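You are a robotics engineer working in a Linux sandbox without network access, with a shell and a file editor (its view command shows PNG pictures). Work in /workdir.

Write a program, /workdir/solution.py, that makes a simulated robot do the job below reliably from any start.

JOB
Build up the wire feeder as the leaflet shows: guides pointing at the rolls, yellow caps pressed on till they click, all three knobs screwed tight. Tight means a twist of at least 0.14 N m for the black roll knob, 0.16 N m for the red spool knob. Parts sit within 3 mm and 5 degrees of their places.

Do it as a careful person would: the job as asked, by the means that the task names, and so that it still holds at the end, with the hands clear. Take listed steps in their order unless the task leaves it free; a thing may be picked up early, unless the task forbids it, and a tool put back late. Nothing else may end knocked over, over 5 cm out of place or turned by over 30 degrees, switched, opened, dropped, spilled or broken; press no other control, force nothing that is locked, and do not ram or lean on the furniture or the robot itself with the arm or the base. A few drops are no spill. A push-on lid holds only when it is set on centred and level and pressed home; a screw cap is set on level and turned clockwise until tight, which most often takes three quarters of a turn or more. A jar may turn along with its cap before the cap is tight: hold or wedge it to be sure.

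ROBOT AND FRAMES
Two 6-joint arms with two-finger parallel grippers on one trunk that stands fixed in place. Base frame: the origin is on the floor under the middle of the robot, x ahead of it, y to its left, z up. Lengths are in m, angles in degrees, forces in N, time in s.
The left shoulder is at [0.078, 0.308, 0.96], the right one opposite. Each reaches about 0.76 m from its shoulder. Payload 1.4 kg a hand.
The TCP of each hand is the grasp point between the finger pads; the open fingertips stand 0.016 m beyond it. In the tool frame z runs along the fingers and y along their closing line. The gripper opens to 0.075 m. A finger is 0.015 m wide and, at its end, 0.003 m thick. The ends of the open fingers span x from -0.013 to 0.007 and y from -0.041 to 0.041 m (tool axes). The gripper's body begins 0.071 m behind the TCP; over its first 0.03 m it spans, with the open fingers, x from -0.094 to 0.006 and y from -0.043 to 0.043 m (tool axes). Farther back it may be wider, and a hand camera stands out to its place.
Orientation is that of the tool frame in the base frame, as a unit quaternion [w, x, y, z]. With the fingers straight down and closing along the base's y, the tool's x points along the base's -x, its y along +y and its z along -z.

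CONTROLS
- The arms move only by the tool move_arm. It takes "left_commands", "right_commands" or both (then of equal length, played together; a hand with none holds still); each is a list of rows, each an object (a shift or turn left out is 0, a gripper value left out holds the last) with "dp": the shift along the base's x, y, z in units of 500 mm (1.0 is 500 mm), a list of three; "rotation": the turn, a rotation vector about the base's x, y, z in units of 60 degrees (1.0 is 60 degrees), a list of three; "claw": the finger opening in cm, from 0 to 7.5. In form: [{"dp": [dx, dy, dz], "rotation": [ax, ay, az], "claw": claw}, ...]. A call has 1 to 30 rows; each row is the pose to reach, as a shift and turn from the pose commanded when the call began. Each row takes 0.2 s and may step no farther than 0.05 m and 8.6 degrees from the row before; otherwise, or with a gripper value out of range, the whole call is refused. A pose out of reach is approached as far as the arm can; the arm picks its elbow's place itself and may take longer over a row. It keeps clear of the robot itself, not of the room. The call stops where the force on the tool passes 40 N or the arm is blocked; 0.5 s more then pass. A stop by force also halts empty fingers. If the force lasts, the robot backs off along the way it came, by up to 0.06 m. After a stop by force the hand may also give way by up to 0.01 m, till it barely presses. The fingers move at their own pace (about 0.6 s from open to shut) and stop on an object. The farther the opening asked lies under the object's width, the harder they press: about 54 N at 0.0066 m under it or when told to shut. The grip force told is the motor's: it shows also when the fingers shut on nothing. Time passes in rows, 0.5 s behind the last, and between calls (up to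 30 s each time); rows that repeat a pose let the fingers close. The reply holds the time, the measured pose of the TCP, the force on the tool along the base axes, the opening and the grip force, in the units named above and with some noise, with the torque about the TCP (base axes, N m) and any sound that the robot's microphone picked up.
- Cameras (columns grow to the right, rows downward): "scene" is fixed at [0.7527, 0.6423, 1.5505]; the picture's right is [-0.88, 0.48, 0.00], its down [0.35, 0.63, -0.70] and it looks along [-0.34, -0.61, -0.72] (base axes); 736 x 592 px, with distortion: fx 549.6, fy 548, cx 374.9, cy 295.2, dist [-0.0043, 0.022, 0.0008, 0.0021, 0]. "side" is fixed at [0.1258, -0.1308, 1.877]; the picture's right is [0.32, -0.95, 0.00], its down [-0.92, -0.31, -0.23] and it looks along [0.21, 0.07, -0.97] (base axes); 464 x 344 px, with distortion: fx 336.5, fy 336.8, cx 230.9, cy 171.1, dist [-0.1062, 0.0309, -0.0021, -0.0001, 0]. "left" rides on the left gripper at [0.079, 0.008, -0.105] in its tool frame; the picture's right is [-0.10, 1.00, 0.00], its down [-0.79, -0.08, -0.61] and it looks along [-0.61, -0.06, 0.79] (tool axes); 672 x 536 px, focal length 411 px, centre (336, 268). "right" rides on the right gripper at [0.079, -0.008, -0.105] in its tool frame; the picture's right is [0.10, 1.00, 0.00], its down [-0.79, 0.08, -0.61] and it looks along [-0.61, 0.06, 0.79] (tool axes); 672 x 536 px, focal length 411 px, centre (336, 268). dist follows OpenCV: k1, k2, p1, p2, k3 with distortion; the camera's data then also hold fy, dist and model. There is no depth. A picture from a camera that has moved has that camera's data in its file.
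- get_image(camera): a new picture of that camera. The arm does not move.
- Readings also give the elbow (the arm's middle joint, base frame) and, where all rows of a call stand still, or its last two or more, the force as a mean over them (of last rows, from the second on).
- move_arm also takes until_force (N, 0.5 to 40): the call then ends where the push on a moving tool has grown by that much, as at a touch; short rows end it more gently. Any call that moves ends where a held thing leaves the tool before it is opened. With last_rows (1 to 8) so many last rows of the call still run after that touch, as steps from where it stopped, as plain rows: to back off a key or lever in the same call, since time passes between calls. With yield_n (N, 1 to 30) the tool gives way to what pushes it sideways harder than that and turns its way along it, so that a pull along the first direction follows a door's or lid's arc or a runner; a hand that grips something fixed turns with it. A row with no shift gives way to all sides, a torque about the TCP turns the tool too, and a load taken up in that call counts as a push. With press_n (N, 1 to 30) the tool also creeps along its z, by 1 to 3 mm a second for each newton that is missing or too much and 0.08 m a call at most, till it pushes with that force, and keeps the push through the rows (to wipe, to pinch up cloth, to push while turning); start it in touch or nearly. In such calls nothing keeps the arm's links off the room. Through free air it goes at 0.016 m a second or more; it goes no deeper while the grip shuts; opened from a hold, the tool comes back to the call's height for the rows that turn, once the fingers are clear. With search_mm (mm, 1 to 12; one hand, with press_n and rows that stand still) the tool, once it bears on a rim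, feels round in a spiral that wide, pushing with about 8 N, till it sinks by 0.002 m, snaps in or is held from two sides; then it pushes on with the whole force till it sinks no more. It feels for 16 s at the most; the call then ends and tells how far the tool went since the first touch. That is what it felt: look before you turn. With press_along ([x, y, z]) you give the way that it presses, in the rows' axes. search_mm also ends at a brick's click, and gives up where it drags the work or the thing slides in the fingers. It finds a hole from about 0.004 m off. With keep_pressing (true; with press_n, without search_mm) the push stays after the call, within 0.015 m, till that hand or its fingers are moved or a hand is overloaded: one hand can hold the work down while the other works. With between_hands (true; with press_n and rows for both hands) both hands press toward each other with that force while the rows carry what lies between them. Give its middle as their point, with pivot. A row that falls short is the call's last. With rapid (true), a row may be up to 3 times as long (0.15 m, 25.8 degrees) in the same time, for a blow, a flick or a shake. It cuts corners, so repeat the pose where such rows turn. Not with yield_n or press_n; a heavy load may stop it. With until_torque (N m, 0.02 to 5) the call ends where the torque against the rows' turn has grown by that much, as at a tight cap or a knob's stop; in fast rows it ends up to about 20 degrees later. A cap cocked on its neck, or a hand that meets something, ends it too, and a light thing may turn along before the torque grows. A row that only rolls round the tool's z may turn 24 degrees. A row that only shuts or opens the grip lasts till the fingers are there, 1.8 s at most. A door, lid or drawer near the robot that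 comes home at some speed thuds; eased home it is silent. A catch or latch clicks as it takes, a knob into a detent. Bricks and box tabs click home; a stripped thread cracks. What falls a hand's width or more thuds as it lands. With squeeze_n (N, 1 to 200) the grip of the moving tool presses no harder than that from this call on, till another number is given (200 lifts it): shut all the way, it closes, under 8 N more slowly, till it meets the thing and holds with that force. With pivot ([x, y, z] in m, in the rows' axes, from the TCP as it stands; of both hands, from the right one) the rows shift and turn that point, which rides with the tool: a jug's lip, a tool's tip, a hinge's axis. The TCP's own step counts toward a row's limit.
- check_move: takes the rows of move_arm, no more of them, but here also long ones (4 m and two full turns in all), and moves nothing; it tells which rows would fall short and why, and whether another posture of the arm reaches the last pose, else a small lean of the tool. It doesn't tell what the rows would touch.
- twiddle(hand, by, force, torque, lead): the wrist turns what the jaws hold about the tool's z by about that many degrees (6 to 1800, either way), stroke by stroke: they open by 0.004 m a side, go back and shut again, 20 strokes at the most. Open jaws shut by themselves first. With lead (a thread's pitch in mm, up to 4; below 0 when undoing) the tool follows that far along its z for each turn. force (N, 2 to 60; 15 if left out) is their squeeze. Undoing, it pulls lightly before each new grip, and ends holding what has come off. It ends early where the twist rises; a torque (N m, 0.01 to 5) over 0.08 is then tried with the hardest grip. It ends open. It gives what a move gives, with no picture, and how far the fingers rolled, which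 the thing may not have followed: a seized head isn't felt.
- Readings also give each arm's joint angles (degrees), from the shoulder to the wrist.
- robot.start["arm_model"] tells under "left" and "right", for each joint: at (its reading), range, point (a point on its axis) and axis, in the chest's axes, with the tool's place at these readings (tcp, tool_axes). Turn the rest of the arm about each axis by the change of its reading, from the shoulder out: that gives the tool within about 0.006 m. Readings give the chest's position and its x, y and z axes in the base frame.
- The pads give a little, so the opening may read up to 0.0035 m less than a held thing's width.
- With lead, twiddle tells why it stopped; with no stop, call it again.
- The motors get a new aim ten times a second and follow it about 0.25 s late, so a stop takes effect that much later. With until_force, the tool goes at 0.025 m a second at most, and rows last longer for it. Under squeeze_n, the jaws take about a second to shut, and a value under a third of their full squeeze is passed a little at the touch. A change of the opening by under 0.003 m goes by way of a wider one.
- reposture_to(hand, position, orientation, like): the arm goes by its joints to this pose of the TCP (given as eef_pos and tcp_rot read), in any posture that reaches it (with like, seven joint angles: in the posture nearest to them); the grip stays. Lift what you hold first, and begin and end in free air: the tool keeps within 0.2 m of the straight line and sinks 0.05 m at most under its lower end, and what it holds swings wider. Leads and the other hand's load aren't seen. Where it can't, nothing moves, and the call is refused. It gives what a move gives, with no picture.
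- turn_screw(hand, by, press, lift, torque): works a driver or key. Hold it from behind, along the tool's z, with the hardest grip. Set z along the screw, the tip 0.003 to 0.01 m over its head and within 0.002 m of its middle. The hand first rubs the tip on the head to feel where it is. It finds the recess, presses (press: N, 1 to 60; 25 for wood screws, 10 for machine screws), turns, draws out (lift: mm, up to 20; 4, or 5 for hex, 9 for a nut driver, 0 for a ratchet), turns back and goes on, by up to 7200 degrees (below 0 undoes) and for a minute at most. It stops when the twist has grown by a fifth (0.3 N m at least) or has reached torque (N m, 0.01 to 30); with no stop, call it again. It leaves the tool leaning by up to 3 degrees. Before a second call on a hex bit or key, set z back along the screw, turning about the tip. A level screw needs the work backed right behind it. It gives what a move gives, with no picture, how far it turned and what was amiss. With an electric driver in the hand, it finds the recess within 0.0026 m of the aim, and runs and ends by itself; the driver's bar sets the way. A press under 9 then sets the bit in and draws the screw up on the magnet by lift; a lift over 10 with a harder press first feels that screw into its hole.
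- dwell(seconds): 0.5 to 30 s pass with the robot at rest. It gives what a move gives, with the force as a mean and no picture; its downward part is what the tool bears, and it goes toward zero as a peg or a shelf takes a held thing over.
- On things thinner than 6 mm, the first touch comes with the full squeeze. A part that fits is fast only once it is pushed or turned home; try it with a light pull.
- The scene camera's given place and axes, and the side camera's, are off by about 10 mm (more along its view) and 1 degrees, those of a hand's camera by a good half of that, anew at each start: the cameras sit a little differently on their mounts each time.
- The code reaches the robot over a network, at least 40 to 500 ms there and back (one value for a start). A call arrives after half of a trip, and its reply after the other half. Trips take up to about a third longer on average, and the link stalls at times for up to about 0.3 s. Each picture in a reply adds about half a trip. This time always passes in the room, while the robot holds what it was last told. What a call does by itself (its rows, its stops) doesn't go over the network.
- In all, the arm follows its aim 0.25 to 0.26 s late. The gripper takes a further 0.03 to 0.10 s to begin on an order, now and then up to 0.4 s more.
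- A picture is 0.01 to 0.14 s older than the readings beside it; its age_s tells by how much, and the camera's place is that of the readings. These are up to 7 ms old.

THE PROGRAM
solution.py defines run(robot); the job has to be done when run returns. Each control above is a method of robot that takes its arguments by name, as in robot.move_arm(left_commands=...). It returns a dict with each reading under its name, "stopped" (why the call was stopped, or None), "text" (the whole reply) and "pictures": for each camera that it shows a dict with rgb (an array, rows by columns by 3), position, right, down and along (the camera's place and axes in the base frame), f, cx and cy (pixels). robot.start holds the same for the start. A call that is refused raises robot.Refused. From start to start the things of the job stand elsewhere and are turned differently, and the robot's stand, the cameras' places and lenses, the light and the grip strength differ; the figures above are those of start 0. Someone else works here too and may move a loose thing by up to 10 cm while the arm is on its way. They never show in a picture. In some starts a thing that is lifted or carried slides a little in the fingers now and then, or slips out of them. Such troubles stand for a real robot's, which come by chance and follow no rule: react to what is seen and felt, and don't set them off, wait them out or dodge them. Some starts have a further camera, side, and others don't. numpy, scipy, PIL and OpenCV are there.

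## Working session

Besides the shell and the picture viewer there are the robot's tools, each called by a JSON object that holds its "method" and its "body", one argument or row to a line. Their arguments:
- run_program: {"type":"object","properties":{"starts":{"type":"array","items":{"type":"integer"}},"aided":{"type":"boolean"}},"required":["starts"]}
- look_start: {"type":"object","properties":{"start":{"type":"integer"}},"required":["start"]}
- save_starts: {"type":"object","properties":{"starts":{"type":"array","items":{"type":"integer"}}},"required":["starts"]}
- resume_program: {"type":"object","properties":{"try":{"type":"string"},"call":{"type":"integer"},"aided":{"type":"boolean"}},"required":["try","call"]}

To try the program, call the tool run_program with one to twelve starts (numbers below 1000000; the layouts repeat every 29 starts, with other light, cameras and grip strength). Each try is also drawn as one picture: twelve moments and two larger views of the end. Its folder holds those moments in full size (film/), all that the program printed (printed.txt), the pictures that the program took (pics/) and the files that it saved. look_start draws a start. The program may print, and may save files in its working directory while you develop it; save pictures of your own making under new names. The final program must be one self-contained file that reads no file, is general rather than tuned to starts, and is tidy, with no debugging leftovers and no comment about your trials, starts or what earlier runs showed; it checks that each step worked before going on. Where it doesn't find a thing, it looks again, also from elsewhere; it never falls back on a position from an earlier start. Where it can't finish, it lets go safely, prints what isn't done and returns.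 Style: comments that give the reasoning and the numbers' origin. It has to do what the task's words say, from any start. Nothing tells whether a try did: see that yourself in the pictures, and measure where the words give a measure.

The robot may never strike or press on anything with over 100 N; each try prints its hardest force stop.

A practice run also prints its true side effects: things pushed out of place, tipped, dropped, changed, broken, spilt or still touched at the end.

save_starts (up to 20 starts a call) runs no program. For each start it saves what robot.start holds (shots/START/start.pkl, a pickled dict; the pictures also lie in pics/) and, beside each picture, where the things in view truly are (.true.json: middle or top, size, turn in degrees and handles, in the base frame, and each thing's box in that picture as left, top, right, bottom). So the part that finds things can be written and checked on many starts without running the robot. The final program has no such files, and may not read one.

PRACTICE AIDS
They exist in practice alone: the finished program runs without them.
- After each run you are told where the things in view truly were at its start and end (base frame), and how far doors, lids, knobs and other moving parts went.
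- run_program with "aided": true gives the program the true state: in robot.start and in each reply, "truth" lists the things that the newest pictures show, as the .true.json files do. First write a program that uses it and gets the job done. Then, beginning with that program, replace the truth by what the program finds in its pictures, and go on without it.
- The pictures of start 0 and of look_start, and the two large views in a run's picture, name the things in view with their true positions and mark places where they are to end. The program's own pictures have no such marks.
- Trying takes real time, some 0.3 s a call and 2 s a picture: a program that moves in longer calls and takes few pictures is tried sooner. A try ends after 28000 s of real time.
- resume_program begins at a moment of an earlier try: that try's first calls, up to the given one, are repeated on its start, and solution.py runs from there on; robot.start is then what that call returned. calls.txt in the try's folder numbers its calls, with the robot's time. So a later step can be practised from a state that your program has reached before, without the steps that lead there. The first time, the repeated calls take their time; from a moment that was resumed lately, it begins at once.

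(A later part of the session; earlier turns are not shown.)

```bash
cd /workdir; cat src/p3_models.py
```

```text
# ------------------------------------------------------- the feeder and its parts
# Sizes are in mm, measured by fitting these shapes to close-up pictures.
# Plate frame: origin in the middle of its top, x along the wire from the spool
# to the outlet, y from the pinion towards the pressure arms.
# Part frames: origin at the foot of the part, on the axis on which it is fitted.

DOWN = (0, 0, -1)
PLATE_HEIGHT = 42 * MM
SOCKETS = ((-23, -11.15), (55, -11.15), (133, -11.15))
SHAFT = (55, -44.5)
STUDS = ((19, -26.7), (91, -26.7))
ARM_SEATS = ((19, 22.3), (91, 22.3))
LONG_PINS = tuple((x - 20, y) for x, y in ARM_SEATS)
SPINDLE = (-108, 21.4)


def plate_shape():
    s = Shape(1.5).box(-170, 170, -80, 80, -42, -0.5, edges=False)
    s.box(-193, 193, -12, 12, -42, -35, edges=False)       # the two lugs that bolt it down
    s.loop(rect(-168, 168, -78, 78, 0), spacing=4)
    for x, y in itertools.product((-160, 160), (-70, 70)):
        s.loop(ring(3.3, 0.3, x, y, 16))
    for x, y in SOCKETS:
        s.box(x - 10.1, x + 10.1, y - 10.1, y + 10.1, 0, 7, creases=False)
    s.box(SHAFT[0] - 3.75, SHAFT[0] + 3.75, SHAFT[1] - 3.75, SHAFT[1] + 3.75, 0, 15.4)
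    posts = [(19.8, 0, 3, *SPINDLE, 64), (7.9, 3, 46.5, *SPINDLE, 32), (4.7, 46.5, 60.3, *SPINDLE, 24)]
    for stud, (x, y) in zip(STUDS, ARM_SEATS):
        posts += [(3.9, 0, 30, *stud, 24), (3.9, 0, 33.3, x - 20, y, 24), (3.9, 0, 15.4, x + 20, y, 24)]
    for post in posts:
        s.cylinder(*post, creases=False)
    return s.done()


def leaflet_shape(lean=30.8 * DEG):
    """An A3 sheet that leans back on its stand; origin in the middle of its lower edge."""
    y, z = 302.5 * np.sin(lean), 302.5 * np.cos(lean)
    s = Shape(6).solid(rect(-212, 212, 0, y + 2, 0), rect(-212, 212, y, y + 2, z), edges=False)
    outline = np.array([(-212, 0, 0), (212, 0, 0), (212, y, z), (-212, y, z)])
    return s.loop(outline, normal=(0, -np.cos(lean), np.sin(lean))).done()


def finger_shape(opening):
    """The two fingers in the tool frame, with the outline that the hand's camera sees."""
    outline = np.array([(6.7, 20.6, -43.2), (6.5, 7.6, -11.4), (6.3, 2.7, 16.4),
                        (5.4, 0.05, 16.4), (-6.8, -0.3, 13.9), (-44.3, 1.7, -28.2)])
    s, half = Shape(), opening / MM / 2
    for sign in (-1, 1):
        points = (outline + (0, half, 0)) * (1, sign, 1)
        s.line(points if half > 20 else points[:4], normal=(1, 0, 0))
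        sections = [rect(back, 6.5, *sorted((sign * half, sign * (half + thick))), z)
                    for back, thick, z in ((-82, 30, -71), (-30, 7.6, -11.4), (-6, 2.7, 16.4))]
        for low, high in zip(sections, sections[1:]):
            s.solid(low, high, edges=False)
    return s.done()


def guide_shape(*back):
    return Shape().box(-6.75, 6.75, -6.75, 6.75, 0.2, 31.7).nose(4.3, 1.1, 7, 19, 14).nose(*back, 14).done()


def arm_shape():
    s = Shape().box(-29, 29, -10, 10, 0, 24.4).box(-8, 8, -29.2, -10, 20.5, 24.4)
    s.cylinder(11, 9.1, 18.3, 0, -22).loop(ring(3.85, 24.8, 0, -22))
    return s.loop(ring(4.35, 24.4, -20, 0)).loop(ring(4.35, 24.4, 20, 0)).done()


def spool_shape():
    s = Shape(1.5).cylinder(50, 0, 3, n=96).cylinder(44, 3, 42, n=48).cylinder(50, 42, 45, n=96)
    s.loop(ring(28.85, 45, n=64)).loop(ring(11.2, 45)).loop(ring(8.25, 45))
    for k, y in itertools.product(range(3), (-1.2, 1.2)):
        s.line(np.array([(12, y, 45), (28, y, 45)]) @ rz(k * 120 * DEG).T, spacing=0.7)
    return s.done()


def gear_shape(teeth, hub, height, hole, detailed):
    """Module 1. Teeth would trap a rough guess, so the first fit uses a plain disc."""
    r = teeth / 2
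    s = Shape().cylinder(r + 0.3, 0, 7.9, edges=not detailed, creases=False)
    s.cylinder(hub, 8, height).loop(hole + (0, 0, height), spacing=0.5).loop(hole, normal=DOWN, spacing=0.5)
    if detailed:
        s.loop(toothed(teeth, r - 1.15, r + 1, 1.05, 0.45, 8), spacing=2)
    return s.done()


def star_knob_shape():
    s = Shape().cylinder(18, 0, 3).cylinder(16, 3, 19.9, edges=False)
    s.loop(ring(5.3, 20), spacing=0.5).loop(ring(5.3, 0), normal=DOWN)
    return s.loop(toothed(8, 14.25, 18, 3.7, 2, 20)).done()


class Kind:
    """A kind of part.

    colour and shade: its class of pixels, and for grey ones the range of its log brightness
    against the table's. period: the turn in degrees after which it looks the same (1: round).
    holds: (headings of the hand, width, lowest place for the fingertips, x, y).
    """

    def __init__(self, name, shape, colour, period, holds, shade=(-9, 9), detailed=None):
        self.name, self.shape, self.colour, self.period = name, shape, colour, period
        self.holds, self.shade, self.detailed = holds, shade, detailed
        self.height, self.radius = shape.corners[:, 2].max(), norm(shape.corners[:, :2]).max()
        self.middle = np.array([0, 0, self.height / 2])


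TABLE, GREY, GREEN, YELLOW, RED, BLUE = range(6)
ANY = range(0, 360, 15)
GUIDE_HOLDS = [((0, 180), 14, 15, 0, 0), ((90, 270), 14, 22, 0, 0)]
PINION_SIZES = 36, 9.9, 20, rect(-4.3, 4.3, -4.3, 4.3, 0)
GEAR_SIZES = 44, 10.8, 19.1, ring(4.3, 0)

PLATE, LEAFLET = plate_shape(), leaflet_shape()
INLET = Kind("white inlet guide", guide_shape(5.4, 5.4, -7, -14), GREY, 360, GUIDE_HOLDS, (0, 9))
MIDDLE = Kind("green middle guide", guide_shape(4.3, 1.1, -7, -19), GREEN, 180, GUIDE_HOLDS)
OUTLET = Kind("brass outlet guide", guide_shape(5.4, 5.4, -7, -14), YELLOW, 360, GUIDE_HOLDS)
PINION = Kind("brass pinion", gear_shape(*PINION_SIZES, False), YELLOW, 90, [(ANY, 20, 10, 0, 0)],
              detailed=gear_shape(*PINION_SIZES, True))
GEAR = Kind("grey drive gear", gear_shape(*GEAR_SIZES, False), GREY, 1, [(ANY, 22, 10, 0, 0)], (-0.8, 0.2),
            detailed=gear_shape(*GEAR_SIZES, True))
ROLL = Kind("steel feed roll", Shape().cylinder(15, 0, 12).loop(ring(11.3, 12)).done(), GREY, 1,
            [(ANY, 30, 2.5, 0, 0)], (-0.5, 9))
KNOB = Kind("black roll knob", Shape().cylinder(13, 0, 22).loop(ring(4.3, 0), normal=DOWN).done(), GREY, 1,
            [(ANY, 26, 7, 0, 0)], (-9, -0.6))
LEVER = Kind("red pressure arm", arm_shape(), RED, 360, [((90, 270), 58, 11, 0, 0), ((0, 180), 20, 13, -20, 0)])
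CAP = Kind("yellow pivot cap", Shape().cylinder(8, 0, 14).solid(ring(8, 14), ring(6.15, 17), foot=False)
           .loop(ring(4.3, 0), normal=DOWN).done(), YELLOW, 1, [(ANY, 16, 3.5, 0, 0)])
# The spool is wider than the jaws: one finger takes its rim, the other the tube in its middle.
SPOOL = Kind("blue wire spool", spool_shape(), BLUE, 120,
             [((a + 90, a + 270), 61.2, 35, *(rz(a * DEG) @ (19.4, 0, 0))[:2]) for a in (0, 120, 240)])
STAR_KNOB = Kind("red spool knob", star_knob_shape(), RED, 45, [(ANY, 36, 7, 0, 0)])
KINDS = INLET, MIDDLE, OUTLET, PINION, GEAR, ROLL, KNOB, LEVER, CAP, SPOOL, STAR_KNOB

# The leaflet's steps in their order. turn: the part's heading on the plate, which may differ by
# any multiple of `any_turn`. Heights: the part's foot when home, the mouth at which it must be
# lined up, and the top of whatever it has to pass on the way there.
Seat = namedtuple("Seat", "kind xy turn any_turn foot mouth top")
SEATS = [Seat(INLET, SOCKETS[0], 0, 360, 0, 7, 7), Seat(MIDDLE, SOCKETS[1], 0, 180, 0, 7, 7),
         Seat(OUTLET, SOCKETS[2], 180, 360, 0, 7, 7), Seat(PINION, SHAFT, 0, 90, 0, 15.4, 15.4),
         *(Seat(GEAR, xy, 0, 15, 0, 30, 30) for xy in STUDS),
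         *(Seat(ROLL, xy, 0, 15, 8, 19.5, 30) for xy in STUDS),
         *(Seat(KNOB, xy, 0, 15, 20, 30, 30) for xy in STUDS),
         *(Seat(LEVER, xy, 0, 360, 0, 33, 33) for xy in ARM_SEATS),
         *(Seat(CAP, xy, 0, 15, 25, 33, 33) for xy in LONG_PINS),
         Seat(SPOOL, SPINDLE, 0, 15, 3, 46.5, 60.3), Seat(STAR_KNOB, SPINDLE, 0, 15, 48, 60.3, 60.3)]
```

```bash
cd /workdir; cat src/p4_vision.py
```

```text
# ----------------------------------------------------------------------- vision
# `view` always is the pose of a shape in the frame of the camera.

class Picture:
    """An undistorted picture; T is the camera's pose in the base frame."""

    def __init__(self, data):
        self.rgb, self.f = np.ascontiguousarray(data["rgb"]), data["f"]
        # Pixel centres are at whole numbers here and at halves in the camera's data.
        self.centre = np.array([data["cx"], data["cy"]]) - 0.5
        self.size = np.array(self.rgb.shape[1::-1])
        if "dist" in data:
            given, square = (np.array([[self.f, 0, self.centre[0]], [0, fy, self.centre[1]], [0, 0, 1]])
                             for fy in (data["fy"], self.f))
            self.rgb = cv2.undistort(self.rgb, given, np.array(data["dist"]), None, square)
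        axes = np.array([data["right"], data["down"], data["along"]]).T
        self.T = pose(Rotation.from_matrix(axes).as_matrix(), data["position"])
        self.smooth = cv2.GaussianBlur(self.rgb.astype(np.float32), (0, 0), 0.7)
        self.gradient = [cv2.Scharr(self.smooth, -1, *order) / 32 for order in ((1, 0), (0, 1))]
        self.in_front = []      # (shape, view) of known things that may hide others
        self.maps = {}

    def pixels(self, points):
        return points[..., :2] / np.maximum(points[..., 2:], MM) * self.f + self.centre

    def inside(self, uv, border=3):
        return ((uv > border) & (uv < self.size - 1 - border)).all(-1)

    def rays(self, uv):
        xy = (np.asarray(uv) - self.centre) / self.f
        return np.concatenate([xy, np.ones_like(xy[..., :1])], -1)

    def on_level(self, uv, z):
        """Where the rays through these pixels meet the level plane at height z."""
        rays = self.rays(uv) @ self.T[:3, :3].T
        return self.T[:3, 3] + rays * (z - self.T[2, 3]) / np.minimum(rays[..., 2:], -0.01)

    def edges_across(self, uv, normals, reach):
        """Offsets and weights of the four clearest edges along each normal."""
        steps = np.arange(-reach, reach + 1.0)
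        grid = (uv[:, None] + steps[:, None] * normals[:, None]).astype(np.float32)
        gx, gy = (cv2.remap(g, grid, None, cv2.INTER_CUBIC) for g in self.gradient)
        nx, ny = normals[:, 0, None, None], normals[:, 1, None, None]
        across, along = norm(gx * nx + gy * ny), norm(gy * nx - gx * ny)
        a, b, c = across[:, :-2], across[:, 1:-1], across[:, 2:]
        # An edge counts only as far as it runs the way of the model's edge.
        strength = np.where((b > a) & (b >= c), np.maximum(b - 1.5 * along[:, 1:-1], 0), 0)
        offset = steps[1:-1] + 0.5 * (a - c) / np.minimum(a - 2 * b + c, -1e-6)
        best = np.argsort(-strength, 1)[:, :4]
        strength, offset = (np.take_along_axis(v, best, 1) for v in (strength, offset))
        # Three grey levels a pixel is just clear of the cameras' grain.
        weight = strength ** 2 / (strength ** 2 + 9) * np.sqrt(strength / (strength[:, :1] + 1e-6))
        return np.clip(offset, -reach, reach), weight

    def edge_maps(self, shrink):
        """For eight directions, how much each pixel stands out as an edge of that direction."""
        if shrink not in self.maps:
            small = cv2.resize(self.smooth, None, fx=1 / shrink, fy=1 / shrink, interpolation=cv2.INTER_AREA)
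            gx, gy = (cv2.Scharr(small, -1, *order) / 32 for order in ((1, 0), (0, 1)))
            xx, xy, yy = (np.einsum("ijk,ijk->ij", *pair) for pair in ((gx, gx), (gx, gy), (gy, gy)))
            turns = np.arange(8, dtype=np.float32) * np.float32(np.pi / 8)
            across = [np.sqrt(np.abs(c * c * xx + 2 * c * s * xy + s * s * yy))
                      for c, s in zip(np.cos(turns), np.sin(turns))]
            edges = [1 - 16 / (16 + np.maximum(across[k] - across[k - 4], 0) ** 2) for k in range(8)]
            self.maps[shrink] = np.array([cv2.GaussianBlur(e, (0, 0), 1.2) - cv2.blur(e, (17, 17)) / 2 for e in edges])
        return self.maps[shrink]

    @cached_property
    def colours(self):
        """The class of each pixel, by the log ratios red/green and blue/green, which shadows leave alone."""
        log = np.log(cv2.GaussianBlur(self.smooth, (0, 0), 0.8) + 8)
        tint = log[..., ::2] - log[..., 1:2]
        # The table is the commonest pale green. Whatever the colour cast, grey lies (0.15, 0.10) from it.
        counts, red, blue = np.histogram2d(*tint[::3, ::3].reshape(-1, 2).T, 16, [(-0.23, -0.07), (-0.24, -0.06)],
                                           weights=self.smooth[::3, ::3, 1].ravel() ** 2)
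        i, j = np.unravel_index(cv2.blur(counts, (3, 3)).argmax(), counts.shape)
        tint = tint - (red[i:i + 2].mean(), blue[j:j + 2].mean())
        colours = np.where(norm(tint) < 0.08, TABLE, GREY)
        tint = tint - (0.15, 0.10)
        hue, vivid = np.arctan2(tint[..., 1], tint[..., 0]), norm(tint) > 0.4
        for colour, angle in ((GREEN, -146), (YELLOW, -76), (RED, -8), (BLUE, 138)):
            colours[vivid & (np.abs(wrap(hue - angle * DEG)) < 34 * DEG)] = colour
        return colours

    def silhouette(self, things):
        """The pixels that these (shape, view) cover."""
        mask = np.zeros(self.size[::-1], np.uint8)
        for shape, view in things:
            for _, _, corners in shape.solids:
                points = apply(view, corners)
                if points[:, 2].min() > 0.005:
                    cv2.fillConvexPoly(mask, cv2.convexHull(np.round(self.pixels(points)).astype(np.int32)), 1)
        return mask


def edge_points(pic, shape, view):
    """Indices, pixels and normals of the shape's edge points that show in the picture."""
    i = shape.visible(inv(view)[:3, 3])
    points = apply(view, shape.points[i])
    i = i[(points[:, 2] > 0.03) & pic.inside(pic.pixels(points))]
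    for other, other_view in pic.in_front:
        back = inv(other_view)
        i = i[~other.hides(back[:3, 3], apply(back @ view, shape.points[i]), 0.7 * MM)]
    points = apply(view, shape.points[i])
    uv = pic.pixels(points)
    along = unit(pic.pixels(points + shape.along[i] @ view[:3, :3].T * 1e-4) - uv)
    return i, uv, np.c_[-along[:, 1], along[:, 0]]


class Fit:
    """Pulls a shape's edges onto those in the picture, from coarse to fine.

    `spread` is the uncertainty of the guess (shift and turn in the shape's frame),
    `blurs` the capture ranges in pixels. Gives view, its information matrix, and
    score: the share of the edge points that found an edge.
    """

    def __init__(self, pic, shape, guess, spread, blurs=(3, 1.5, 0.8)):
        self.view, self.information, self.score, self.count = guess, np.zeros((6, 6)), 0.0, 0
        prior = np.diag(1 / np.square(spread))
        for blur in blurs:
            i, uv, normals = edge_points(pic, shape, self.view)
            if len(i) < 12:
                return
            offsets, weights = pic.edges_across(uv, normals, int(2.5 * blur + 3))
            for _ in range(5):
                points = apply(self.view, shape.points[i])
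                misses = offsets - ((pic.pixels(points) - uv) * normals).sum(1)[:, None]
                votes = weights * np.exp(-0.5 * (misses / blur) ** 2)
                total = votes.sum(1)
                miss, found = (votes * misses).sum(1) / (total + 1e-9), total / (total + 0.25)
                pull = np.c_[normals, -(normals * points[:, :2]).sum(1) / points[:, 2]]
                pull = pull * pic.f / points[:, 2:] @ self.view[:3, :3]
                J = np.c_[pull, np.cross(shape.points[i], pull)]
                weighted = J.T * found / (1.5 * blur) ** 2
                step = np.linalg.solve(weighted @ J + prior,
                                       weighted @ miss - prior @ untwist(inv(guess) @ self.view))
                self.view = self.view @ twist(step)
        self.information, self.score, self.count = weighted @ J, found.mean() / 0.8, len(i)


def spread(across, up, tilt, turn):
    """Uncertainty of a pose, given in mm and degrees."""
    return np.array([across * MM, across * MM, up * MM, tilt * DEG, tilt * DEG, turn * DEG])


def slide(pic, shape, view, radius, normal):
    """Shifts a guess by up to `radius`, within the plane of that normal, to where its edges match best."""
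    i, uv, normals = edge_points(pic, shape, view)
    if len(i) < 12:
        return 0.0, view
    middle = apply(view, shape.points[i].mean(0))
    shrink = 2 if pic.f / middle[2] * MM > 1.8 else 1
    reach, every = int(radius * pic.f / middle[2] / shrink) + 1, len(i) // 150 + 1
    maps, steps = pic.edge_maps(shrink), np.arange(-reach, reach + 1)
    u, v = ((uv[::every] + 0.5) / shrink).astype(int).T[..., None, None]
    direction = np.round(np.arctan2(normals[::every, 1], normals[::every, 0]) * 8 / np.pi).astype(int) % 8
    match = maps[direction[:, None, None], np.clip(v + steps[:, None], 0, maps.shape[1] - 1),
                 np.clip(u + steps, 0, maps.shape[2] - 1)].mean(0)
    dv, du = np.unravel_index(match.argmax(), match.shape)
    ray = pic.rays(pic.pixels(middle) + shrink * steps[[du, dv]])
    return match.max(), shift(*(ray * (middle @ normal) / (ray @ normal) - middle)) @ view


def match_part(pic, kind, guesses, radius, doubt, on_table=False):
    """The best fit of a part within `radius` of any of the guessed views."""
    normal = pic.T[2, :3] if on_table else np.array([0, 0, 1])
    slid = sorted((slide(pic, kind.shape, view, radius, normal) for view in guesses), key=lambda s: -s[0])
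    fits = []
    for _, view in slid:
        steps = [untwist(inv(fit.view) @ view) for fit in fits]
        if len(fits) < 5 and all(norm(s[:3]) > 2 * MM or norm(s[3:]) > doubt[3:].max() * 2 for s in steps):
            fits.append(Fit(pic, kind.shape, view, doubt))
    fit = max(fits, key=lambda fit: judge(pic, kind, fit) if on_table else fit.score)
    if kind.detailed and pic.f / fit.view[2, 3] * MM > 1.6:
        fit = max((Fit(pic, kind.detailed, fit.view @ spin(turn * DEG), doubt, (1.5, 1.2, 1, 0.8))
                   for turn in (range(-12, 13, 2) if kind is PINION else range(-4, 5, 2))), key=lambda fit: fit.score)
    return fit


def set_on(kind, R, place):
    """The pose of a part so turned, with its middle over the place and its lowest point level with it."""
    return pose(R, place - np.r_[(R @ kind.middle)[:2], (kind.shape.corners @ R[2]).min()])


def resting(kind, place, tipped=False):
    """The poses in which a part can rest with its middle over this place."""
    if not tipped:
        turns = [rz(a * DEG) for a in range(0, kind.period, 15)]
    else:
        lying = [rx(np.pi / 2) @ rz(a * DEG) for a in range(0, kind.period, 90)]
        turns = [rz(a * DEG) @ R for R in lying for a in ANY]
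        turns += [rz(a * DEG) @ rx(np.pi) for a in range(0, kind.period, 15) if kind is not ROLL]
    return [set_on(kind, R, place) for R in turns]


class Sighting:
    """A loose part: how well it matched, its kind and pose, and how far off the camera was."""

    def __init__(self, score, kind, T, distance):
        self.score, self.kind, self.T, self.range = score, kind, T, distance
        self.middle = apply(T, kind.middle)


def judge(pic, kind, fit):
    """A fit's score, lessened as far as the part's colour fails to fill its outline and end there."""
    free = pic.silhouette(pic.in_front) == 0
    outline = pic.silhouette([(kind.shape, fit.view)])
    band = int(4 * MM * pic.f / max(fit.view[2, 3], 0.05)) + 2
    near, far = (cv2.dilate(outline, np.ones((2 * r + 1, 2 * r + 1))) for r in (2, band))
    inside, around, own = (outline > 0) & free, (far > near) & free, pic.colours == kind.colour
    table = around & (pic.colours == TABLE)
    if (own & inside).sum() < 20 or not around.any():
        return 0.0
    if table.any():
        shade = np.log((np.median(pic.smooth[own & inside]) + 8) / (np.median(pic.smooth[table]) + 8))
        if not kind.shade[0] < shade < kind.shade[1]:
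            return 0.0
    filled = 0.5 if kind in (ROLL, SPOOL) else 0.8      # these show the table or wire too
    shown = fit.count / len((kind.shape.visible(inv(fit.view)[:3, 3])))
    return fit.score * min(1, own[inside].mean() / filled) * (1 - own[around].mean()) ** 2 * min(1, 0.5 + shown)


def spot_parts(pic, kinds, z, within, tipped=False):
    """Parts of these kinds that rest at height z, at places for which `within` holds."""
    hidden = cv2.dilate(pic.silhouette(pic.in_front), np.ones((7, 7)))
    sightings = []
    for colour in {kind.colour for kind in kinds}:
        mask = ((pic.colours == colour) & (hidden == 0)).astype(np.uint8)
        mask = cv2.morphologyEx(mask, cv2.MORPH_OPEN, np.ones((2, 2)))
        outlines, nesting = cv2.findContours(mask, cv2.RETR_CCOMP, cv2.CHAIN_APPROX_SIMPLE)
        for n, outline in enumerate(outlines):
            blob = cv2.moments(cv2.convexHull(outline))
            if blob["m00"] < 60 or nesting[0, n, 3] >= 0:
                continue
            uv, rivals = np.array([blob["m10"], blob["m01"]]) / blob["m00"], []
            for kind in (kind for kind in kinds if kind.colour == colour):
                place = pic.on_level(uv, z + kind.middle[2]) - kind.middle
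                views = [inv(pic.T) @ T for T in resting(kind, place, tipped)]
                area = cv2.contourArea(cv2.convexHull(np.float32(pic.pixels(apply(views[0], kind.shape.corners)))))
                if within(place) and 0.35 < blob["m00"] / area < 2:
                    fit = match_part(pic, kind, views, 4 * MM + kind.radius / 3, spread(4, 2, 0.5, 10), True)
                    rivals.append(Sighting(judge(pic, kind, fit), kind, pic.T @ fit.view, norm(fit.view[:3, 3])))
            sightings += sorted(rivals, key=lambda s: s.score)[-1:]
    return sightings


def find_plate(pic, z):
    """Finds the plate by its three black sockets in a row and the black spool seat.

    z, the height of its top, need only be roughly right: the scale is fitted too.
    """
    log, grey = np.log(pic.smooth.mean(2) + 10), (pic.colours == GREY).astype(np.float32)
    size = int(0.045 * pic.f / (pic.T[2, 3] - z)) | 1
    darkness = cv2.GaussianBlur(cv2.morphologyEx(log, cv2.MORPH_BLACKHAT, np.ones((size, size))), (0, 0), size / 10)
    darkness *= cv2.blur(grey, (size, size)) ** 2
    peaks = (darkness == cv2.dilate(darkness, np.ones((size // 2, size // 2)))) & (darkness > 0.2)
    spots = pic.on_level(np.argwhere(peaks)[:, ::-1], z)
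    dark = np.array([(*xy, 4) for xy in (*SOCKETS, SPINDLE)]) * MM
    bare = np.array([(x, y, 0) for x in (-145, -60, -35, 125, 150) for y in (-50, 55)]) * MM
    beside = np.array([(x, y, -42) for x in (-120, 0, 120) for y in (-115, 115)] + [(-215, 40, -42), (215, 40, -42)]) * MM
    evidence = ((dark, 2 * np.minimum(darkness, 0.5)), (bare, grey - 2 * darkness), (beside, pic.colours == TABLE))
    guesses = []
    for (a, b), (i, j) in itertools.product(itertools.permutations(spots[norm(spots[:, :2]) < 0.9], 2),
                                            ((0, 1), (0, 2), (1, 2))):
        scale = norm(dark[j] - dark[i]) / norm(b - a)
        if 0.8 < scale < 1.25:
            socket = pic.T[:3, 3] + scale * (a - pic.T[:3, 3])
            view = inv(pic.T) @ pose(rz(np.arctan2(*(b - a)[1::-1])), socket) @ shift(*-dark[i])
            total = 0
            for points, image in evidence:
                u, v = np.clip(np.round(pic.pixels(apply(view, points))), 0, pic.size - 1).astype(int).T
                total += image[v, u].mean()
            guesses.append((total, view))
    guesses.sort(key=lambda guess: -guess[0])
    fits = [Fit(pic, PLATE, view, spread(15, 20, 3, 3), (8, 6, 4, 3, 2, 1.2, 0.8)) for _, view in guesses[:5]]
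    return max(fits, key=lambda fit: fit.score, default=None)


def find_leaflet(pic, plate):
    """Fits the outline of the leaflet, which stands on the table somewhere behind the plate."""
    views = [inv(pic.T) @ plate @ shift(x, 0.17, -PLATE_HEIGHT) @ spin(turn * DEG)
             for x in (-0.1, 0, 0.1) for turn in range(-30, 31, 2)]
    slid = sorted((slide(pic, LEAFLET, view, 0.07, pic.T[2, :3]) for view in views), key=lambda s: -s[0])
    return max((Fit(pic, LEAFLET, view, spread(10, 1, 0.3, 2)) for _, view in slid[:8]),
               key=lambda fit: fit.score * np.sqrt(fit.count))
```

```bash
cd /workdir; cat src/p5_arm.py
```

```text
# ------------------------------------------------------------------ calibration

class Calibration:
    """The plate's pose and each arm's errors, fitted to all views of the plate.

    The readings come from the motors. The true arm differs by a small fixed twist
    before each joint and at the tool (above all about the wrist's axes), and by
    backlash, which trails the way each motor is pulling.
    """

    UNMODELLED = spread(0.4, 0.4, 0.08, 0.08)

    def __init__(self):
        twists = np.tile(spread(1, 1, 0.15, 0.15), (7, 1))
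        twists[0] = spread(4, 3, 0.5, 0.5)
        twists[range(6), np.add(AXES, 3)] = np.array([1, 1, 1, 3, 3, 3]) * DEG
        self.expected = np.r_[np.zeros(4), np.tile(np.r_[np.zeros(42), np.full(6, -0.1 * DEG)], 2)]
        self.spread = np.r_[np.ones(4), np.tile(np.r_[twists.ravel(), np.full(6, 0.06 * DEG)], 2)]
        self.x, self.views = self.expected.copy(), []
        self.of = {"left": slice(4, 52), "right": slice(52, 100)}
        self.unpack()

    def unpack(self):
        self.plate = pose(rz(self.x[3]), self.x[:3])
        self.twists = {side: [twist(x) for x in self.x[i][:42].reshape(7, 6)] for side, i in self.of.items()}
        self.backlash = {side: self.x[i][42:] for side, i in self.of.items()}

    def frames(self, side, q):
        """The true frame before each joint, and last the tool's."""
        T, frames = shift(*BASE[side]), []
        for angle, axis, link, error in zip(q, AXES, LINKS, self.twists[side]):
            frames.append(T @ error)
            R = (rx, ry, rz)[axis](angle)
            T = frames[-1] @ pose(R, R @ link)
        return frames + [T @ pose(FINGERS_DOWN) @ self.twists[side][6]]

    def add(self, side, q, pull, plate_in_tool, information):
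        A = adjoint(plate_in_tool)
        covariance = A @ np.linalg.inv(information + np.eye(6)) @ A.T + np.diag(self.UNMODELLED ** 2)
        self.views.append((side, q, pull, plate_in_tool, np.linalg.inv(covariance)))
        for sweep in range(4):
            H = np.diag(self.spread ** -2)
            g = H @ (np.r_[self.x[:4], self.expected[4:]] - self.x)
            for side, q, pull, seen, weight in self.views:
                frames = self.frames(side, q + self.backlash[side] * pull)
                miss = untwist(inv(frames[-1]) @ self.plate @ inv(seen))
                by_twist = np.hstack([adjoint(inv(frames[-1]) @ frame) for frame in frames])
                J = np.zeros((6, len(self.x)))
                J[:, :4] = -adjoint(seen @ pose(rz(-self.x[3])))[:, [0, 1, 2, 5]]
                J[:, self.of[side]] = np.c_[by_twist, by_twist[:, 6 * np.arange(6) + AXES + 3] * pull]
                if sweep > 1:       # views that disagree with the rest count less
                    weight = weight / (1 + miss @ weight @ miss / 30)
                H += J.T @ weight @ J
                g += J.T @ weight @ miss
            self.x += np.linalg.solve(H, g)
            self.unpack()


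# -------------------------------------------------------------------------- arm

OPEN = 75 * MM
SHOULDER = np.eye(6)[1]
STIFFNESS = np.array([80, 80, 80, 10, 10, 3.5])     # N m per radian of lead, from the force readings


class Setback(Exception):
    """A step went wrong; the job takes stock and tries again."""


def eased(steps):
    """Shares of a way, slowing at the end: an abrupt stop would overshoot."""
    shares = np.cumsum([1] * int(steps) + [0.6, 0.3, 0.1])
    return shares / shares[-1]


def friction(q, way):
    """How far each command must lead to keep its joint moving that way.

    Measured as the lag at the end of slow moves. The shoulder's grows with the
    arm's reach, and lifting takes more than lowering.
    """
    reach = norm((chain("left", q)[1][4] - BASE["left"])[:2])
    return np.where(way > 0, [0.4, 0.55 + 2 * reach, 0.85, 0.85, 0.72, 0.9],
                    [-0.4, -0.3 - 3.8 * reach, -1.2, -0.85, -0.72, -0.9]) * DEG


class Arm:
    """One arm, steered joint by joint so that friction can be allowed for.

    q is what the motors read and command what they were last told.
    load is the kind of part in the hand and held its pose in the tool frame.
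    """

    def __init__(self, robot, side, calibration):
        self.robot, self.side, self.calibration = robot, side, calibration
        self.sounds = []
        self.read(robot.start)
        self.command, self.claw = self.q, self.opening
        self.load = self.held = self.width = None
        # The camera's place in the readings, as the task gives it but to more digits.
        y = self.outwards = 1 if side == "left" else -1
        axes = np.array([(-0.0974 * y, 0.9952, 0), (-0.7871, -0.077 * y, -0.612), (-0.609, -0.0596 * y, 0.7909)]).T
        self.mount = pose(Rotation.from_matrix(axes).as_matrix(), (0.0792, 0.0077 * y, -0.10455 + 0.00085 * y))
        self.correction = np.eye(4)     # what a close view of the plate adds to the calibration
        self.parked = np.array([55 * y, -15, 10, -5, 0, 0]) * DEG

    def read(self, reply):
        w, x, y, z = reply[self.side + "_tcp_rot"]
        T = pose(Rotation.from_quat([x, y, z, w]).as_matrix(), reply[self.side + "_eef_pos"])
        q = np.delete(reply[self.side + "_joint angles"], 2) - (0, 0, 90, 90, 90, 0)
        q = q * DEG * ((-1, 1, 1, 1, 1, 1) if self.side == "left" else (1, 1, 1, 1, -1, -1))
        # The angles are rounded to 0.1 degree, the position to 0.1 mm: use both.
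        model, weight = fk(self.side, q), 1 / np.r_[[1e-4] * 3, [1.5e-3] * 3, [5e-4] * 6]
        miss = np.r_[T[:3, 3] - model[:3, 3], rotvec(T[:3, :3] @ model[:3, :3].T), np.zeros(6)]
        rows = np.vstack([jacobian(self.side, q), np.eye(6)]) * weight[:, None]
        self.q = q + np.linalg.lstsq(rows, miss * weight, rcond=None)[0]
        self.opening, self.reply = reply[self.side + "_gripper_width"], reply
        self.sounds.append(str(reply.get("heard", "")))

    @property
    def pull(self):
        return np.tanh((self.command - self.q) / (0.3 * DEG))

    @property
    def joints(self):
        """The readings less the backlash."""
        return self.q + self.calibration.backlash[self.side] * self.pull

    def tool_at(self, q):
        return self.correction @ self.calibration.frames(self.side, q)[-1]

    @property
    def tool(self):
        """Where the tool truly is."""
        return self.tool_at(self.joints)

    @property
    def part(self):
        return self.tool @ self.held

    def bearing(self, point):
        return np.arctan2(*(point - BASE[self.side])[1::-1])

    def nearest(self, T):
        """The joints that bring the tool truly nearest to T, and the reach to spare."""
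        q, spare = ik(self.side, T)
        for _ in range(3 if spare > -0.03 else 0):
            q, spare = ik(self.side, T @ inv(self.tool_at(q)) @ fk(self.side, q))
        return q, spare

    def solve(self, T, slack=2 * MM, margin=0.0):
        """The joints at which the tool truly is at T; None if out of reach."""
        q, spare = self.nearest(T)
        return q if spare > slack and (q > LOWER + margin).all() and (q < UPPER - margin).all() else None

    def towards(self, T):
        """The joints for T, or for a pose as near to it as the arm gets without a straight elbow."""
        q, spare = self.nearest(T)
        if spare < 2 * MM:
            q, _ = self.nearest(shift(*rz(q[0]) @ (spare - 2 * MM, 0, 0)) @ T)
        return np.clip(q, LOWER, UPPER)

    def send(self, commands, claw=None, **options):
        """Plays joint commands as rows, split where a step would be too long. False if stopped."""
        self.claw = self.claw if claw is None else float(np.clip(claw, 0, OPEN))
        steps, todo = [self.command], list(np.clip(commands, LOWER - DEG, UPPER + DEG))
        while todo:
            step = untwist(inv(fk(self.side, steps[-1])) @ fk(self.side, todo[0]))
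            if norm(step[:3]) > 0.049 or norm(step[3:]) > 8.4 * DEG:
                todo.insert(0, (steps[-1] + todo[0]) / 2)
            else:
                steps.append(todo.pop(0))
        for batch in np.array_split(steps[1:], (len(steps) + 28) // 30):
            start = fk(self.side, self.command)
            rows = [dict(dp=((T[:3, 3] - start[:3, 3]) / 0.5).tolist(), claw=self.claw * 100,
                         rotation=(rotvec(T[:3, :3] @ start[:3, :3].T) / (60 * DEG)).tolist())
                    for T in (fk(self.side, q) for q in batch)]
            self.read(self.robot.move_arm(**{self.side + "_commands": rows}, **options))
            self.command = batch[-1]
            if self.reply["stopped"] or "out of reach" in self.reply["text"]:
                self.rest()
                return False
        return True

    def rest(self):
        """Sets the command to the present pose outright; rows only ever shift it."""
        T = fk(self.side, self.q)
        x, y, z, w = Rotation.from_matrix(T[:3, :3]).as_quat()
        self.command = self.q
        with contextlib.suppress(self.robot.Refused):
            self.read(self.robot.reposture_to(hand=self.side, position=T[:3, 3].tolist(), orientation=[w, x, y, z]))

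    def follow(self, path, claw=None, dwell=0, **options):
        """Moves the joints along a path, each command leading by the joint's friction."""
        last, commands = self.joints, []
        lead = np.clip(self.command - last, 0.6 * friction(last, -1), 0.6 * friction(last, 1))
        for q in path:
            lead = np.where(np.abs(q - last) > 0.02 * DEG, friction(q, q - last), lead)
            commands += [q + lead] if commands else [last + lead, q + lead]
            last = q
        return self.send(commands + commands[-1:] * dwell, claw, **options)

    def go(self, T, step=5 * MM, dwell=1, **options):
        """Moves the tool along a straight line, by `step` a row."""
        start = self.tool
        way = untwist(inv(start) @ T)
        shares = eased(max(norm(way[:3]), 0.1 * norm(way[3:])) / step)
        return self.follow([self.towards(start @ twist(way * s)) for s in shares], dwell=dwell, **options)

    def grip(self, claw, **options):
        self.send([self.joints], claw, **options)

    def steps_to(self, frame, T):
        """The small joint steps that bring a frame on the tool to the place and heading of T.

        The base and elbow joints are left out: they stick and jump by millimetres.
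        """
        now, J = self.tool @ frame, jacobian(self.side, self.joints)
        J[:3] += np.cross(J[3:].T, now[:3, 3] - self.tool[:3, 3]).T
        turn, steps = rotvec(T[:3, :3] @ now[:3, :3].T)[2], np.zeros(6)
        n = 4 if abs(turn) > 0.8 * DEG else 3
        rows, joints = [0, 1, 2, 5][:n], [1, 3, 4, 5][:n]
        steps[joints] = np.linalg.solve(J[np.ix_(rows, joints)], np.r_[T[:3, 3] - now[:3, 3], turn][:n])
        return np.clip(steps, -4 * DEG, 4 * DEG)

    @staticmethod
    def pulse(steps):
        """The lead that, held for one row, moves each wrist joint by its step (from the measured response)."""
        size = np.abs(steps[3:])
        lead = np.minimum(np.array([0.9, 1.3, 1.3]) * DEG + size / (0.42, 0.5, 0.45), 6 * DEG)
        return np.r_[0, 0, 0, np.sign(steps[3:]) * lead * (size > 0.04 * DEG)]

    def nudge(self, T):
        """Trims the tool's place by a few millimetres."""
        q, steps = self.joints, self.steps_to(np.eye(4), T)
        lead = friction(q, steps) * SHOULDER * (abs(steps[1]) > 0.2 * DEG)
        self.send([q + lead, q + lead + self.pulse(steps)] + [q + steps + lead] * 3)

    def peck(self, T):
        """Lifts the held part a little, trims it over T and lets it down with 2 to 4 N.

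        Only the shoulder lifts and lowers, so the trimmed wrist stays as it is.
        Over a hole the part goes on for about 6 mm below T.
        """
        q, steps = self.joints, self.steps_to(self.held, T)
        up, down = (friction(q, -1) - 1.3 * DEG) * SHOULDER, friction(q, 1) * SHOULDER
        lifted = q + steps * SHOULDER + up
        self.send([lifted, lifted, lifted + self.pulse(steps), q + steps + up]
                  + [q + steps + down + more * DEG * SHOULDER for more in (-0.8, 0.2, 0.6, 0.9, 0.9)])

    def press(self, force, shake=0.0, turn=0.0):
        """Pushes down with about that force while the wrist circles and rolls with these leads."""
        q = self.joints
        push = -jacobian(self.side, q)[2]
        aim = q + push * force / STIFFNESS + friction(q, push) * (0, 1, 1, 0, 0, 0)
        phases = np.arange(12 if shake or turn else 0) * np.pi / 3
        wiggle = [np.array([0, 0, 0, shake * np.sin(a), shake * np.cos(a), turn * np.sin(a / 2)]) for a in phases]
        return self.send([aim] + [aim + lead for lead in wiggle] + [aim])

    def look(self):
        """A picture from this hand's camera, with the camera's true pose."""
        pic = Picture(self.robot.get_image(camera=self.side)["pictures"][self.side])
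        pic.T = self.tool @ self.mount
        pic.in_front = [(finger_shape(self.opening), inv(self.mount))]
        return pic

    def find_mount(self, pic):
        """Learns how the camera sits on the hand, from the outline of the open fingers."""
        fingers = finger_shape(self.opening)
        fits = [Fit(pic, fingers, shift(x * MM, y * MM, z * MM) @ inv(self.mount), spread(6, 6, 0.15, 0.15), (10, 6, 4, 2))
                for x, y, z in [(0, 0, 0), *itertools.product((-5, 0, 5), (-5, 5), (-8, 8))]]
        best = max(fits, key=lambda fit: fit.score)
        fit = Fit(pic, fingers, best.view, spread(4, 4, 0.5, 0.5), (2, 1.5, 1, 0.7))
        trace("fingers", self.side, fit.score)
        if fit.score > 0.6:
            self.mount = inv(fit.view)

    def sight_plate(self, pic):
        """Adds a view of the plate to the calibration; False if it is not seen."""
        guess = inv(pic.T) @ self.calibration.plate
        fit = Fit(pic, PLATE, guess, spread(5, 5, 1, 1), (6, 3, 1.5, 0.8))
        if fit.score < 0.7:
            fit = find_plate(pic, self.calibration.plate[2, 3])
        if fit is None or fit.score < 0.6:
            return False
        fit = Fit(pic, PLATE, fit.view, spread(5, 5, 2, 2), (2, 1.2, 0.8, 0.7))
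        self.calibration.add(self.side, self.q, self.pull, self.mount @ fit.view, fit.information)
        pic.T = self.calibration.plate @ inv(fit.view)
        return True

    def viewpoints(self, target, distances):
        """Postures, with their tool poses, from which the camera sees the target at these distances."""
        for turn, pitch, lean, distance in itertools.product((0, -35, 35, -70, 70), (-25, -5, 15, 30), (0, -20, 20), distances):
            R = rz(self.bearing(target) + turn * DEG) @ ry(-pitch * DEG) @ rx(lean * DEG) @ FINGERS_DOWN
            # The fingers fill the lower half of the picture, so aim with the upper one.
            T = pose(R, target - R @ apply(self.mount, distance * unit(np.array([0, -0.2, 1]))))
            q = self.solve(T, 10 * MM, 10 * DEG)
            if q is not None:
                yield q, T
```

```bash
cd /workdir; cat src/p6_plan.py
```

```text
# --------------------------------------------------------------------- planning

@lru_cache(None)
def hand_points(opening_mm):
    """Points on the hand in the tool frame: fingers as seen, body and camera as the task gives them, plus 4 mm."""
    z = np.r_[16.4:-30:-3, -30:-71:-8]
    back, thick = (np.interp(-z, (-16.4, 11.4, 43, 71), sizes) for sizes in ((-9, -30, -58, -82), (3, 7.6, 20.6, 30)))
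    outline = ((0, 0), (0, 0.5), (0, 1), (0.25, 0.8), (0.5, 0.6), (0.75, 0.4), (1, 0.2), (0.5, 0))
    points = [np.c_[6.5 + a * (back - 6.5), sign * (opening_mm / 2 + b * thick), z] for a, b in outline for sign in (-1, 1)]
    body, motor, camera = ((-98, 10), (-50, 50), (-105, -67)), ((-128, 0), (-50, 50), (-205, -140)), ((57, 99), (-28, 28), (-125, -85))
    for box in (body, motor, camera):
        points.append(list(itertools.product(*(np.linspace(*ends, n) for ends, n in zip(box, (6, 6, 2))))))
    return np.vstack(points) * MM


Hold = namedtuple("Hold", "T width pitch")      # T: the tool's pose in the part's frame


def hold_at(heading, pitch, width, floor, x=0, y=0):
    """The hand leant back by `pitch`, with its lowest corner at `floor` and the part's axis 7 mm up the pads."""
    z = floor + 7.4 * np.cos(pitch * DEG) + 6.4 * abs(np.sin(pitch * DEG))
    R = rz(heading * DEG) @ ry(-pitch * DEG) @ FINGERS_DOWN
    return Hold(pose(R, np.array([x, y, z]) * MM) @ shift(z=-9 * MM), width * MM, pitch)


def holds(kind, pitches):
    return [hold_at(heading, pitch, *sizes) for pitch in pitches for headings, *sizes in kind.holds for heading in headings]


def upright(T):
    return tilt_of(T) < 15 * DEG


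Move = namedtuple("Move", "cost arm part hold goal home")       # home: the goal is the part's seat


class Bench:
    """What is known to stand where, and the ways in which the arms can handle it."""

    def __init__(self, calibration):
        self.calibration, self.leaflet = calibration, None
        self.loose, self.fitted = [], []
        self.table_top = []     # places where parts have stood, so the table is known to reach there

    @property
    def plate(self):
        return self.calibration.plate

    @property
    def table(self):
        return self.plate[2, 3] - PLATE_HEIGHT

    def seated(self, seat, height=None):
        return self.plate @ pose(rz(seat.turn * DEG), np.r_[seat.xy, seat.foot if height is None else height] * MM)

    def fixed(self):
        """(shape, pose) of all but the loose parts."""
        things = [(PLATE, self.plate)] + [(seat.kind.shape, self.seated(seat)) for seat in self.fitted]
        return things + ([] if self.leaflet is None else [(LEAFLET, self.plate @ self.leaflet)])

    def room(self, points, but=None, table=True):
        """How far these points stay from everything, up to 30 mm."""
        least = min(0.03, points[:, 2].min() - self.table) if table else 0.03
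        for shape, T in self.fixed() + [(part.kind.shape, part.T) for part in self.loose if part is not but]:
            near = points[norm(points - T[:3, 3]) < norm(shape.corners).max() + 0.03]
            if len(near):
                least = min(least, shape.distance(apply(inv(T), near)).min())
        return least

    def hand_room(self, T, opening, but=None):
        """Room round the hand. The fingertips work close above flat faces, so they count as 5 mm higher."""
        points = hand_points(round(opening / MM))
        return self.room(apply(T, points) + np.outer(points[:, 2] > 0, (0, 0, 5 * MM)), but)

    def effort(self, arm, T, width, but=None):
        """How awkward a pose is for an arm: stretched, twisted or cramped. Infinite if it can't be had."""
        q, spare = arm.nearest(T)
        if spare < 2 * MM or (q < LOWER + 2 * DEG).any() or (q > UPPER - 2 * DEG).any():
            return np.inf
        room = min(self.hand_room(T, min(OPEN, width + gap), but) for gap in (0, 10 * MM))
        if room < 1.5 * MM:
            return np.inf
        return 3 * np.exp(-spare / 0.015) + 3 * np.exp(-room / (3 * MM)) + 0.25 * q[5] ** 2 + q[4] ** 2

    def ways_to_take(self, arm, part):
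        """(effort, hold) for every way in which the arm can take the part."""
        pitches = range(0, 66, 5) if upright(part.T) else range(-180, 180, 5)
        ways = [(self.effort(arm, part.T @ hold.T, hold.width, part), hold)
                for hold in holds(part.kind, pitches) if (part.T @ hold.T)[2, 2] < -0.4 and abs((part.T @ hold.T)[2, 1]) < 0.2]
        return [way for way in ways if way[0] < np.inf]

    def way_home(self, arm, seat, hold, known):
        """(effort, pose) for the easiest heading in which a part so held goes onto its seat."""
        ways = []
        for turn in range(0, 360, seat.any_turn):
            goal = self.seated(seat) @ spin(turn * DEG)
            T = goal @ hold.T
            key = arm.side, *np.round(T[:3].ravel(), 4)
            if key not in known:
                known[key] = self.effort(arm, T, hold.width)
                if known[key] < np.inf:
                    known[key] = max(known[key], self.effort(arm, shift(z=(seat.top - seat.foot + 8) * MM) @ T, hold.width))
            # The more the hand leans, the worse its camera judges the part's place.
            ways.append((known[key] + (hold.pitch / 22) ** 2, goal))
        return min(ways, key=lambda way: way[0])

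    def free_spots(self, part):
        """Clear places on the table at which to set a part down."""
        corners = apply(self.plate, PLATE.corners)
        outline = cv2.convexHull(np.float32(np.vstack([corners, *self.table_top])[:, :2]))
        rim = np.vstack([ring(r, 0.005, n=16) for r in (part.kind.radius / 2, part.kind.radius + 0.02)])
        spots = (np.array([x, y, self.table]) for x in np.arange(0.2, 0.8, 0.025) for y in np.arange(-0.8, 0.8, 0.025))
        return [spot for spot in spots if cv2.pointPolygonTest(outline, spot[:2].tolist(), True) > 0
                and self.room(spot + rim, part, table=False) > 0.01]

    def plan(self, arms, seat, shun):
        """The best next move for a seat: straight home, or by way of the table for another hold or hand.

        shun(arm, hold) is the added cost of what has failed before.
        """
        known, moves = {}, []
        takes = [(effort + shun(arm, hold), arm, part, hold) for part in self.loose if part.kind is seat.kind
                 for arm in arms for effort, hold in self.ways_to_take(arm, part)]
        for effort, arm, part, hold in takes:
            if abs(hold.pitch) <= 50:
                more, goal = self.way_home(arm, seat, hold, known)
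                moves.append(Move(effort + more, arm, part, hold, goal, True))
        easiest, fitter = min(((self.way_home(arm, seat, hold, known)[0], arm) for arm in arms
                               for hold in holds(seat.kind, range(0, 46, 5))), key=lambda way: way[0])
        # Handling a part twice is reckoned as costly as fitting it with the hand leant by 30 degrees.
        detour = easiest + 2
        for effort, arm, part, hold in sorted(takes, key=lambda take: take[0] + abs(take[3].pitch) / 20)[:6]:
            if all(effort + detour < move.cost for move in moves):
                more, goal = self.way_to_table(arm, part, hold, fitter, seat, known)
                moves.append(Move(effort + detour + more, arm, part, hold, goal, False))
        return min((move for move in moves if move.cost < np.inf), key=lambda move: move.cost, default=None)

    def way_to_table(self, arm, part, hold, fitter, seat, known):
        """(cost, pose) for setting a part down as upright as can be, and handy for the arm that will fit it."""
        kind = part.kind
        second = min(holds(kind, range(0, 46, 5)), key=lambda other: self.way_home(fitter, seat, other, known)[0])
        pitches = [hold.pitch] if upright(part.T) else (-35, -25, 35, 45)
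        options = []
        for spot in self.free_spots(part):
            # At 0.42 m from its shoulder an arm has the widest choice of holds.
            far = ((norm((spot - BASE[fitter.side])[:2]) - 0.42) / 0.15) ** 2 + norm(spot - part.T[:3, 3])
            for turn, pitch in itertools.product(range(-105, 106, 15), pitches):
                R = rz(arm.bearing(spot) + turn * DEG) @ ry(-pitch * DEG) @ FINGERS_DOWN @ hold.T[:3, :3].T
                closing = R @ second.T[:3, 1]
                skew = wrap(np.arctan2(-closing[0], closing[1]) - fitter.bearing(spot), kind.period * DEG)
                options.append((far + 0.3 * skew ** 2 + tilt_of(R) / (20 * DEG), turn, R, spot))
        best = np.inf, None
        for cost, turn, R, spot in sorted(options, key=lambda option: option[0]):
            if cost + 0.25 * (turn * DEG) ** 2 + 0.1 < best[0]:
                goal = set_on(kind, R, spot)
                best = min(best, (cost + self.effort(arm, goal @ hold.T, hold.width, part), goal), key=lambda way: way[0])
        return best

    def route(self, arm, goal, opening):
        """Joint postures that lead to the goal: as directly as is safe, else up, in, across and down."""
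        points = hand_points(round(opening / MM))[::3]
        if arm.load:
            corners = arm.load.shape.corners
            points = np.vstack([points, apply(arm.held, np.vstack([corners, corners * (0.5, 0.5, 1), (0, 0, 0)]))])
        ends = [arm.tool, arm.tool_at(goal)]
        end_room = [self.room(apply(T, points)) for T in ends]
        best = -np.inf, None
        for level, back in ((0, 0), (0.03, 0), (0.07, 0), (0.11, 0), (0.14, 0), (0.14, 0.05), (0.16, 0.12), (0.2, 0.2)):
            legs = []
            for q, T in zip((arm.joints, goal), ends):
                rise = max(0, self.table + level - apply(T, points)[:, 2].min())
                inwards = rz(q[0]) @ (-np.clip(norm((T[:3, 3] - BASE[arm.side])[:2]) - 0.35, 0, back), 0, 0)
                steps = [(0, 0, z) for z in np.linspace(0, rise, int(np.ceil(rise / 0.03)) + 1)[1:]]
                steps += [inwards + (0, 0, rise)] if inwards.any() else []
                legs.append([q] + [arm.towards(shift(*step) @ T) for step in steps])
            path, margin = legs[0] + legs[1][::-1], np.inf
            for a, b in zip(path, path[1:]):
                for q in np.linspace(a, b, int(np.abs(b - a).max() / (2 * DEG)) + 2)[1:]:
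                    # Keep 20 mm off everything, and less only as the way nears its ends.
                    T = arm.tool_at(q)
                    wanted = min(0.02, *(room - 2 * MM + 0.5 * norm((T - end)[:2, 3]) for room, end in zip(end_room, ends)))
                    margin = min(margin, self.room(apply(T, points)) - wanted)
            if margin > 0:
                return path
            best = max(best, (margin, path), key=lambda way: way[0])
        trace("tight route", best[0] / MM)
        return best[1]
```

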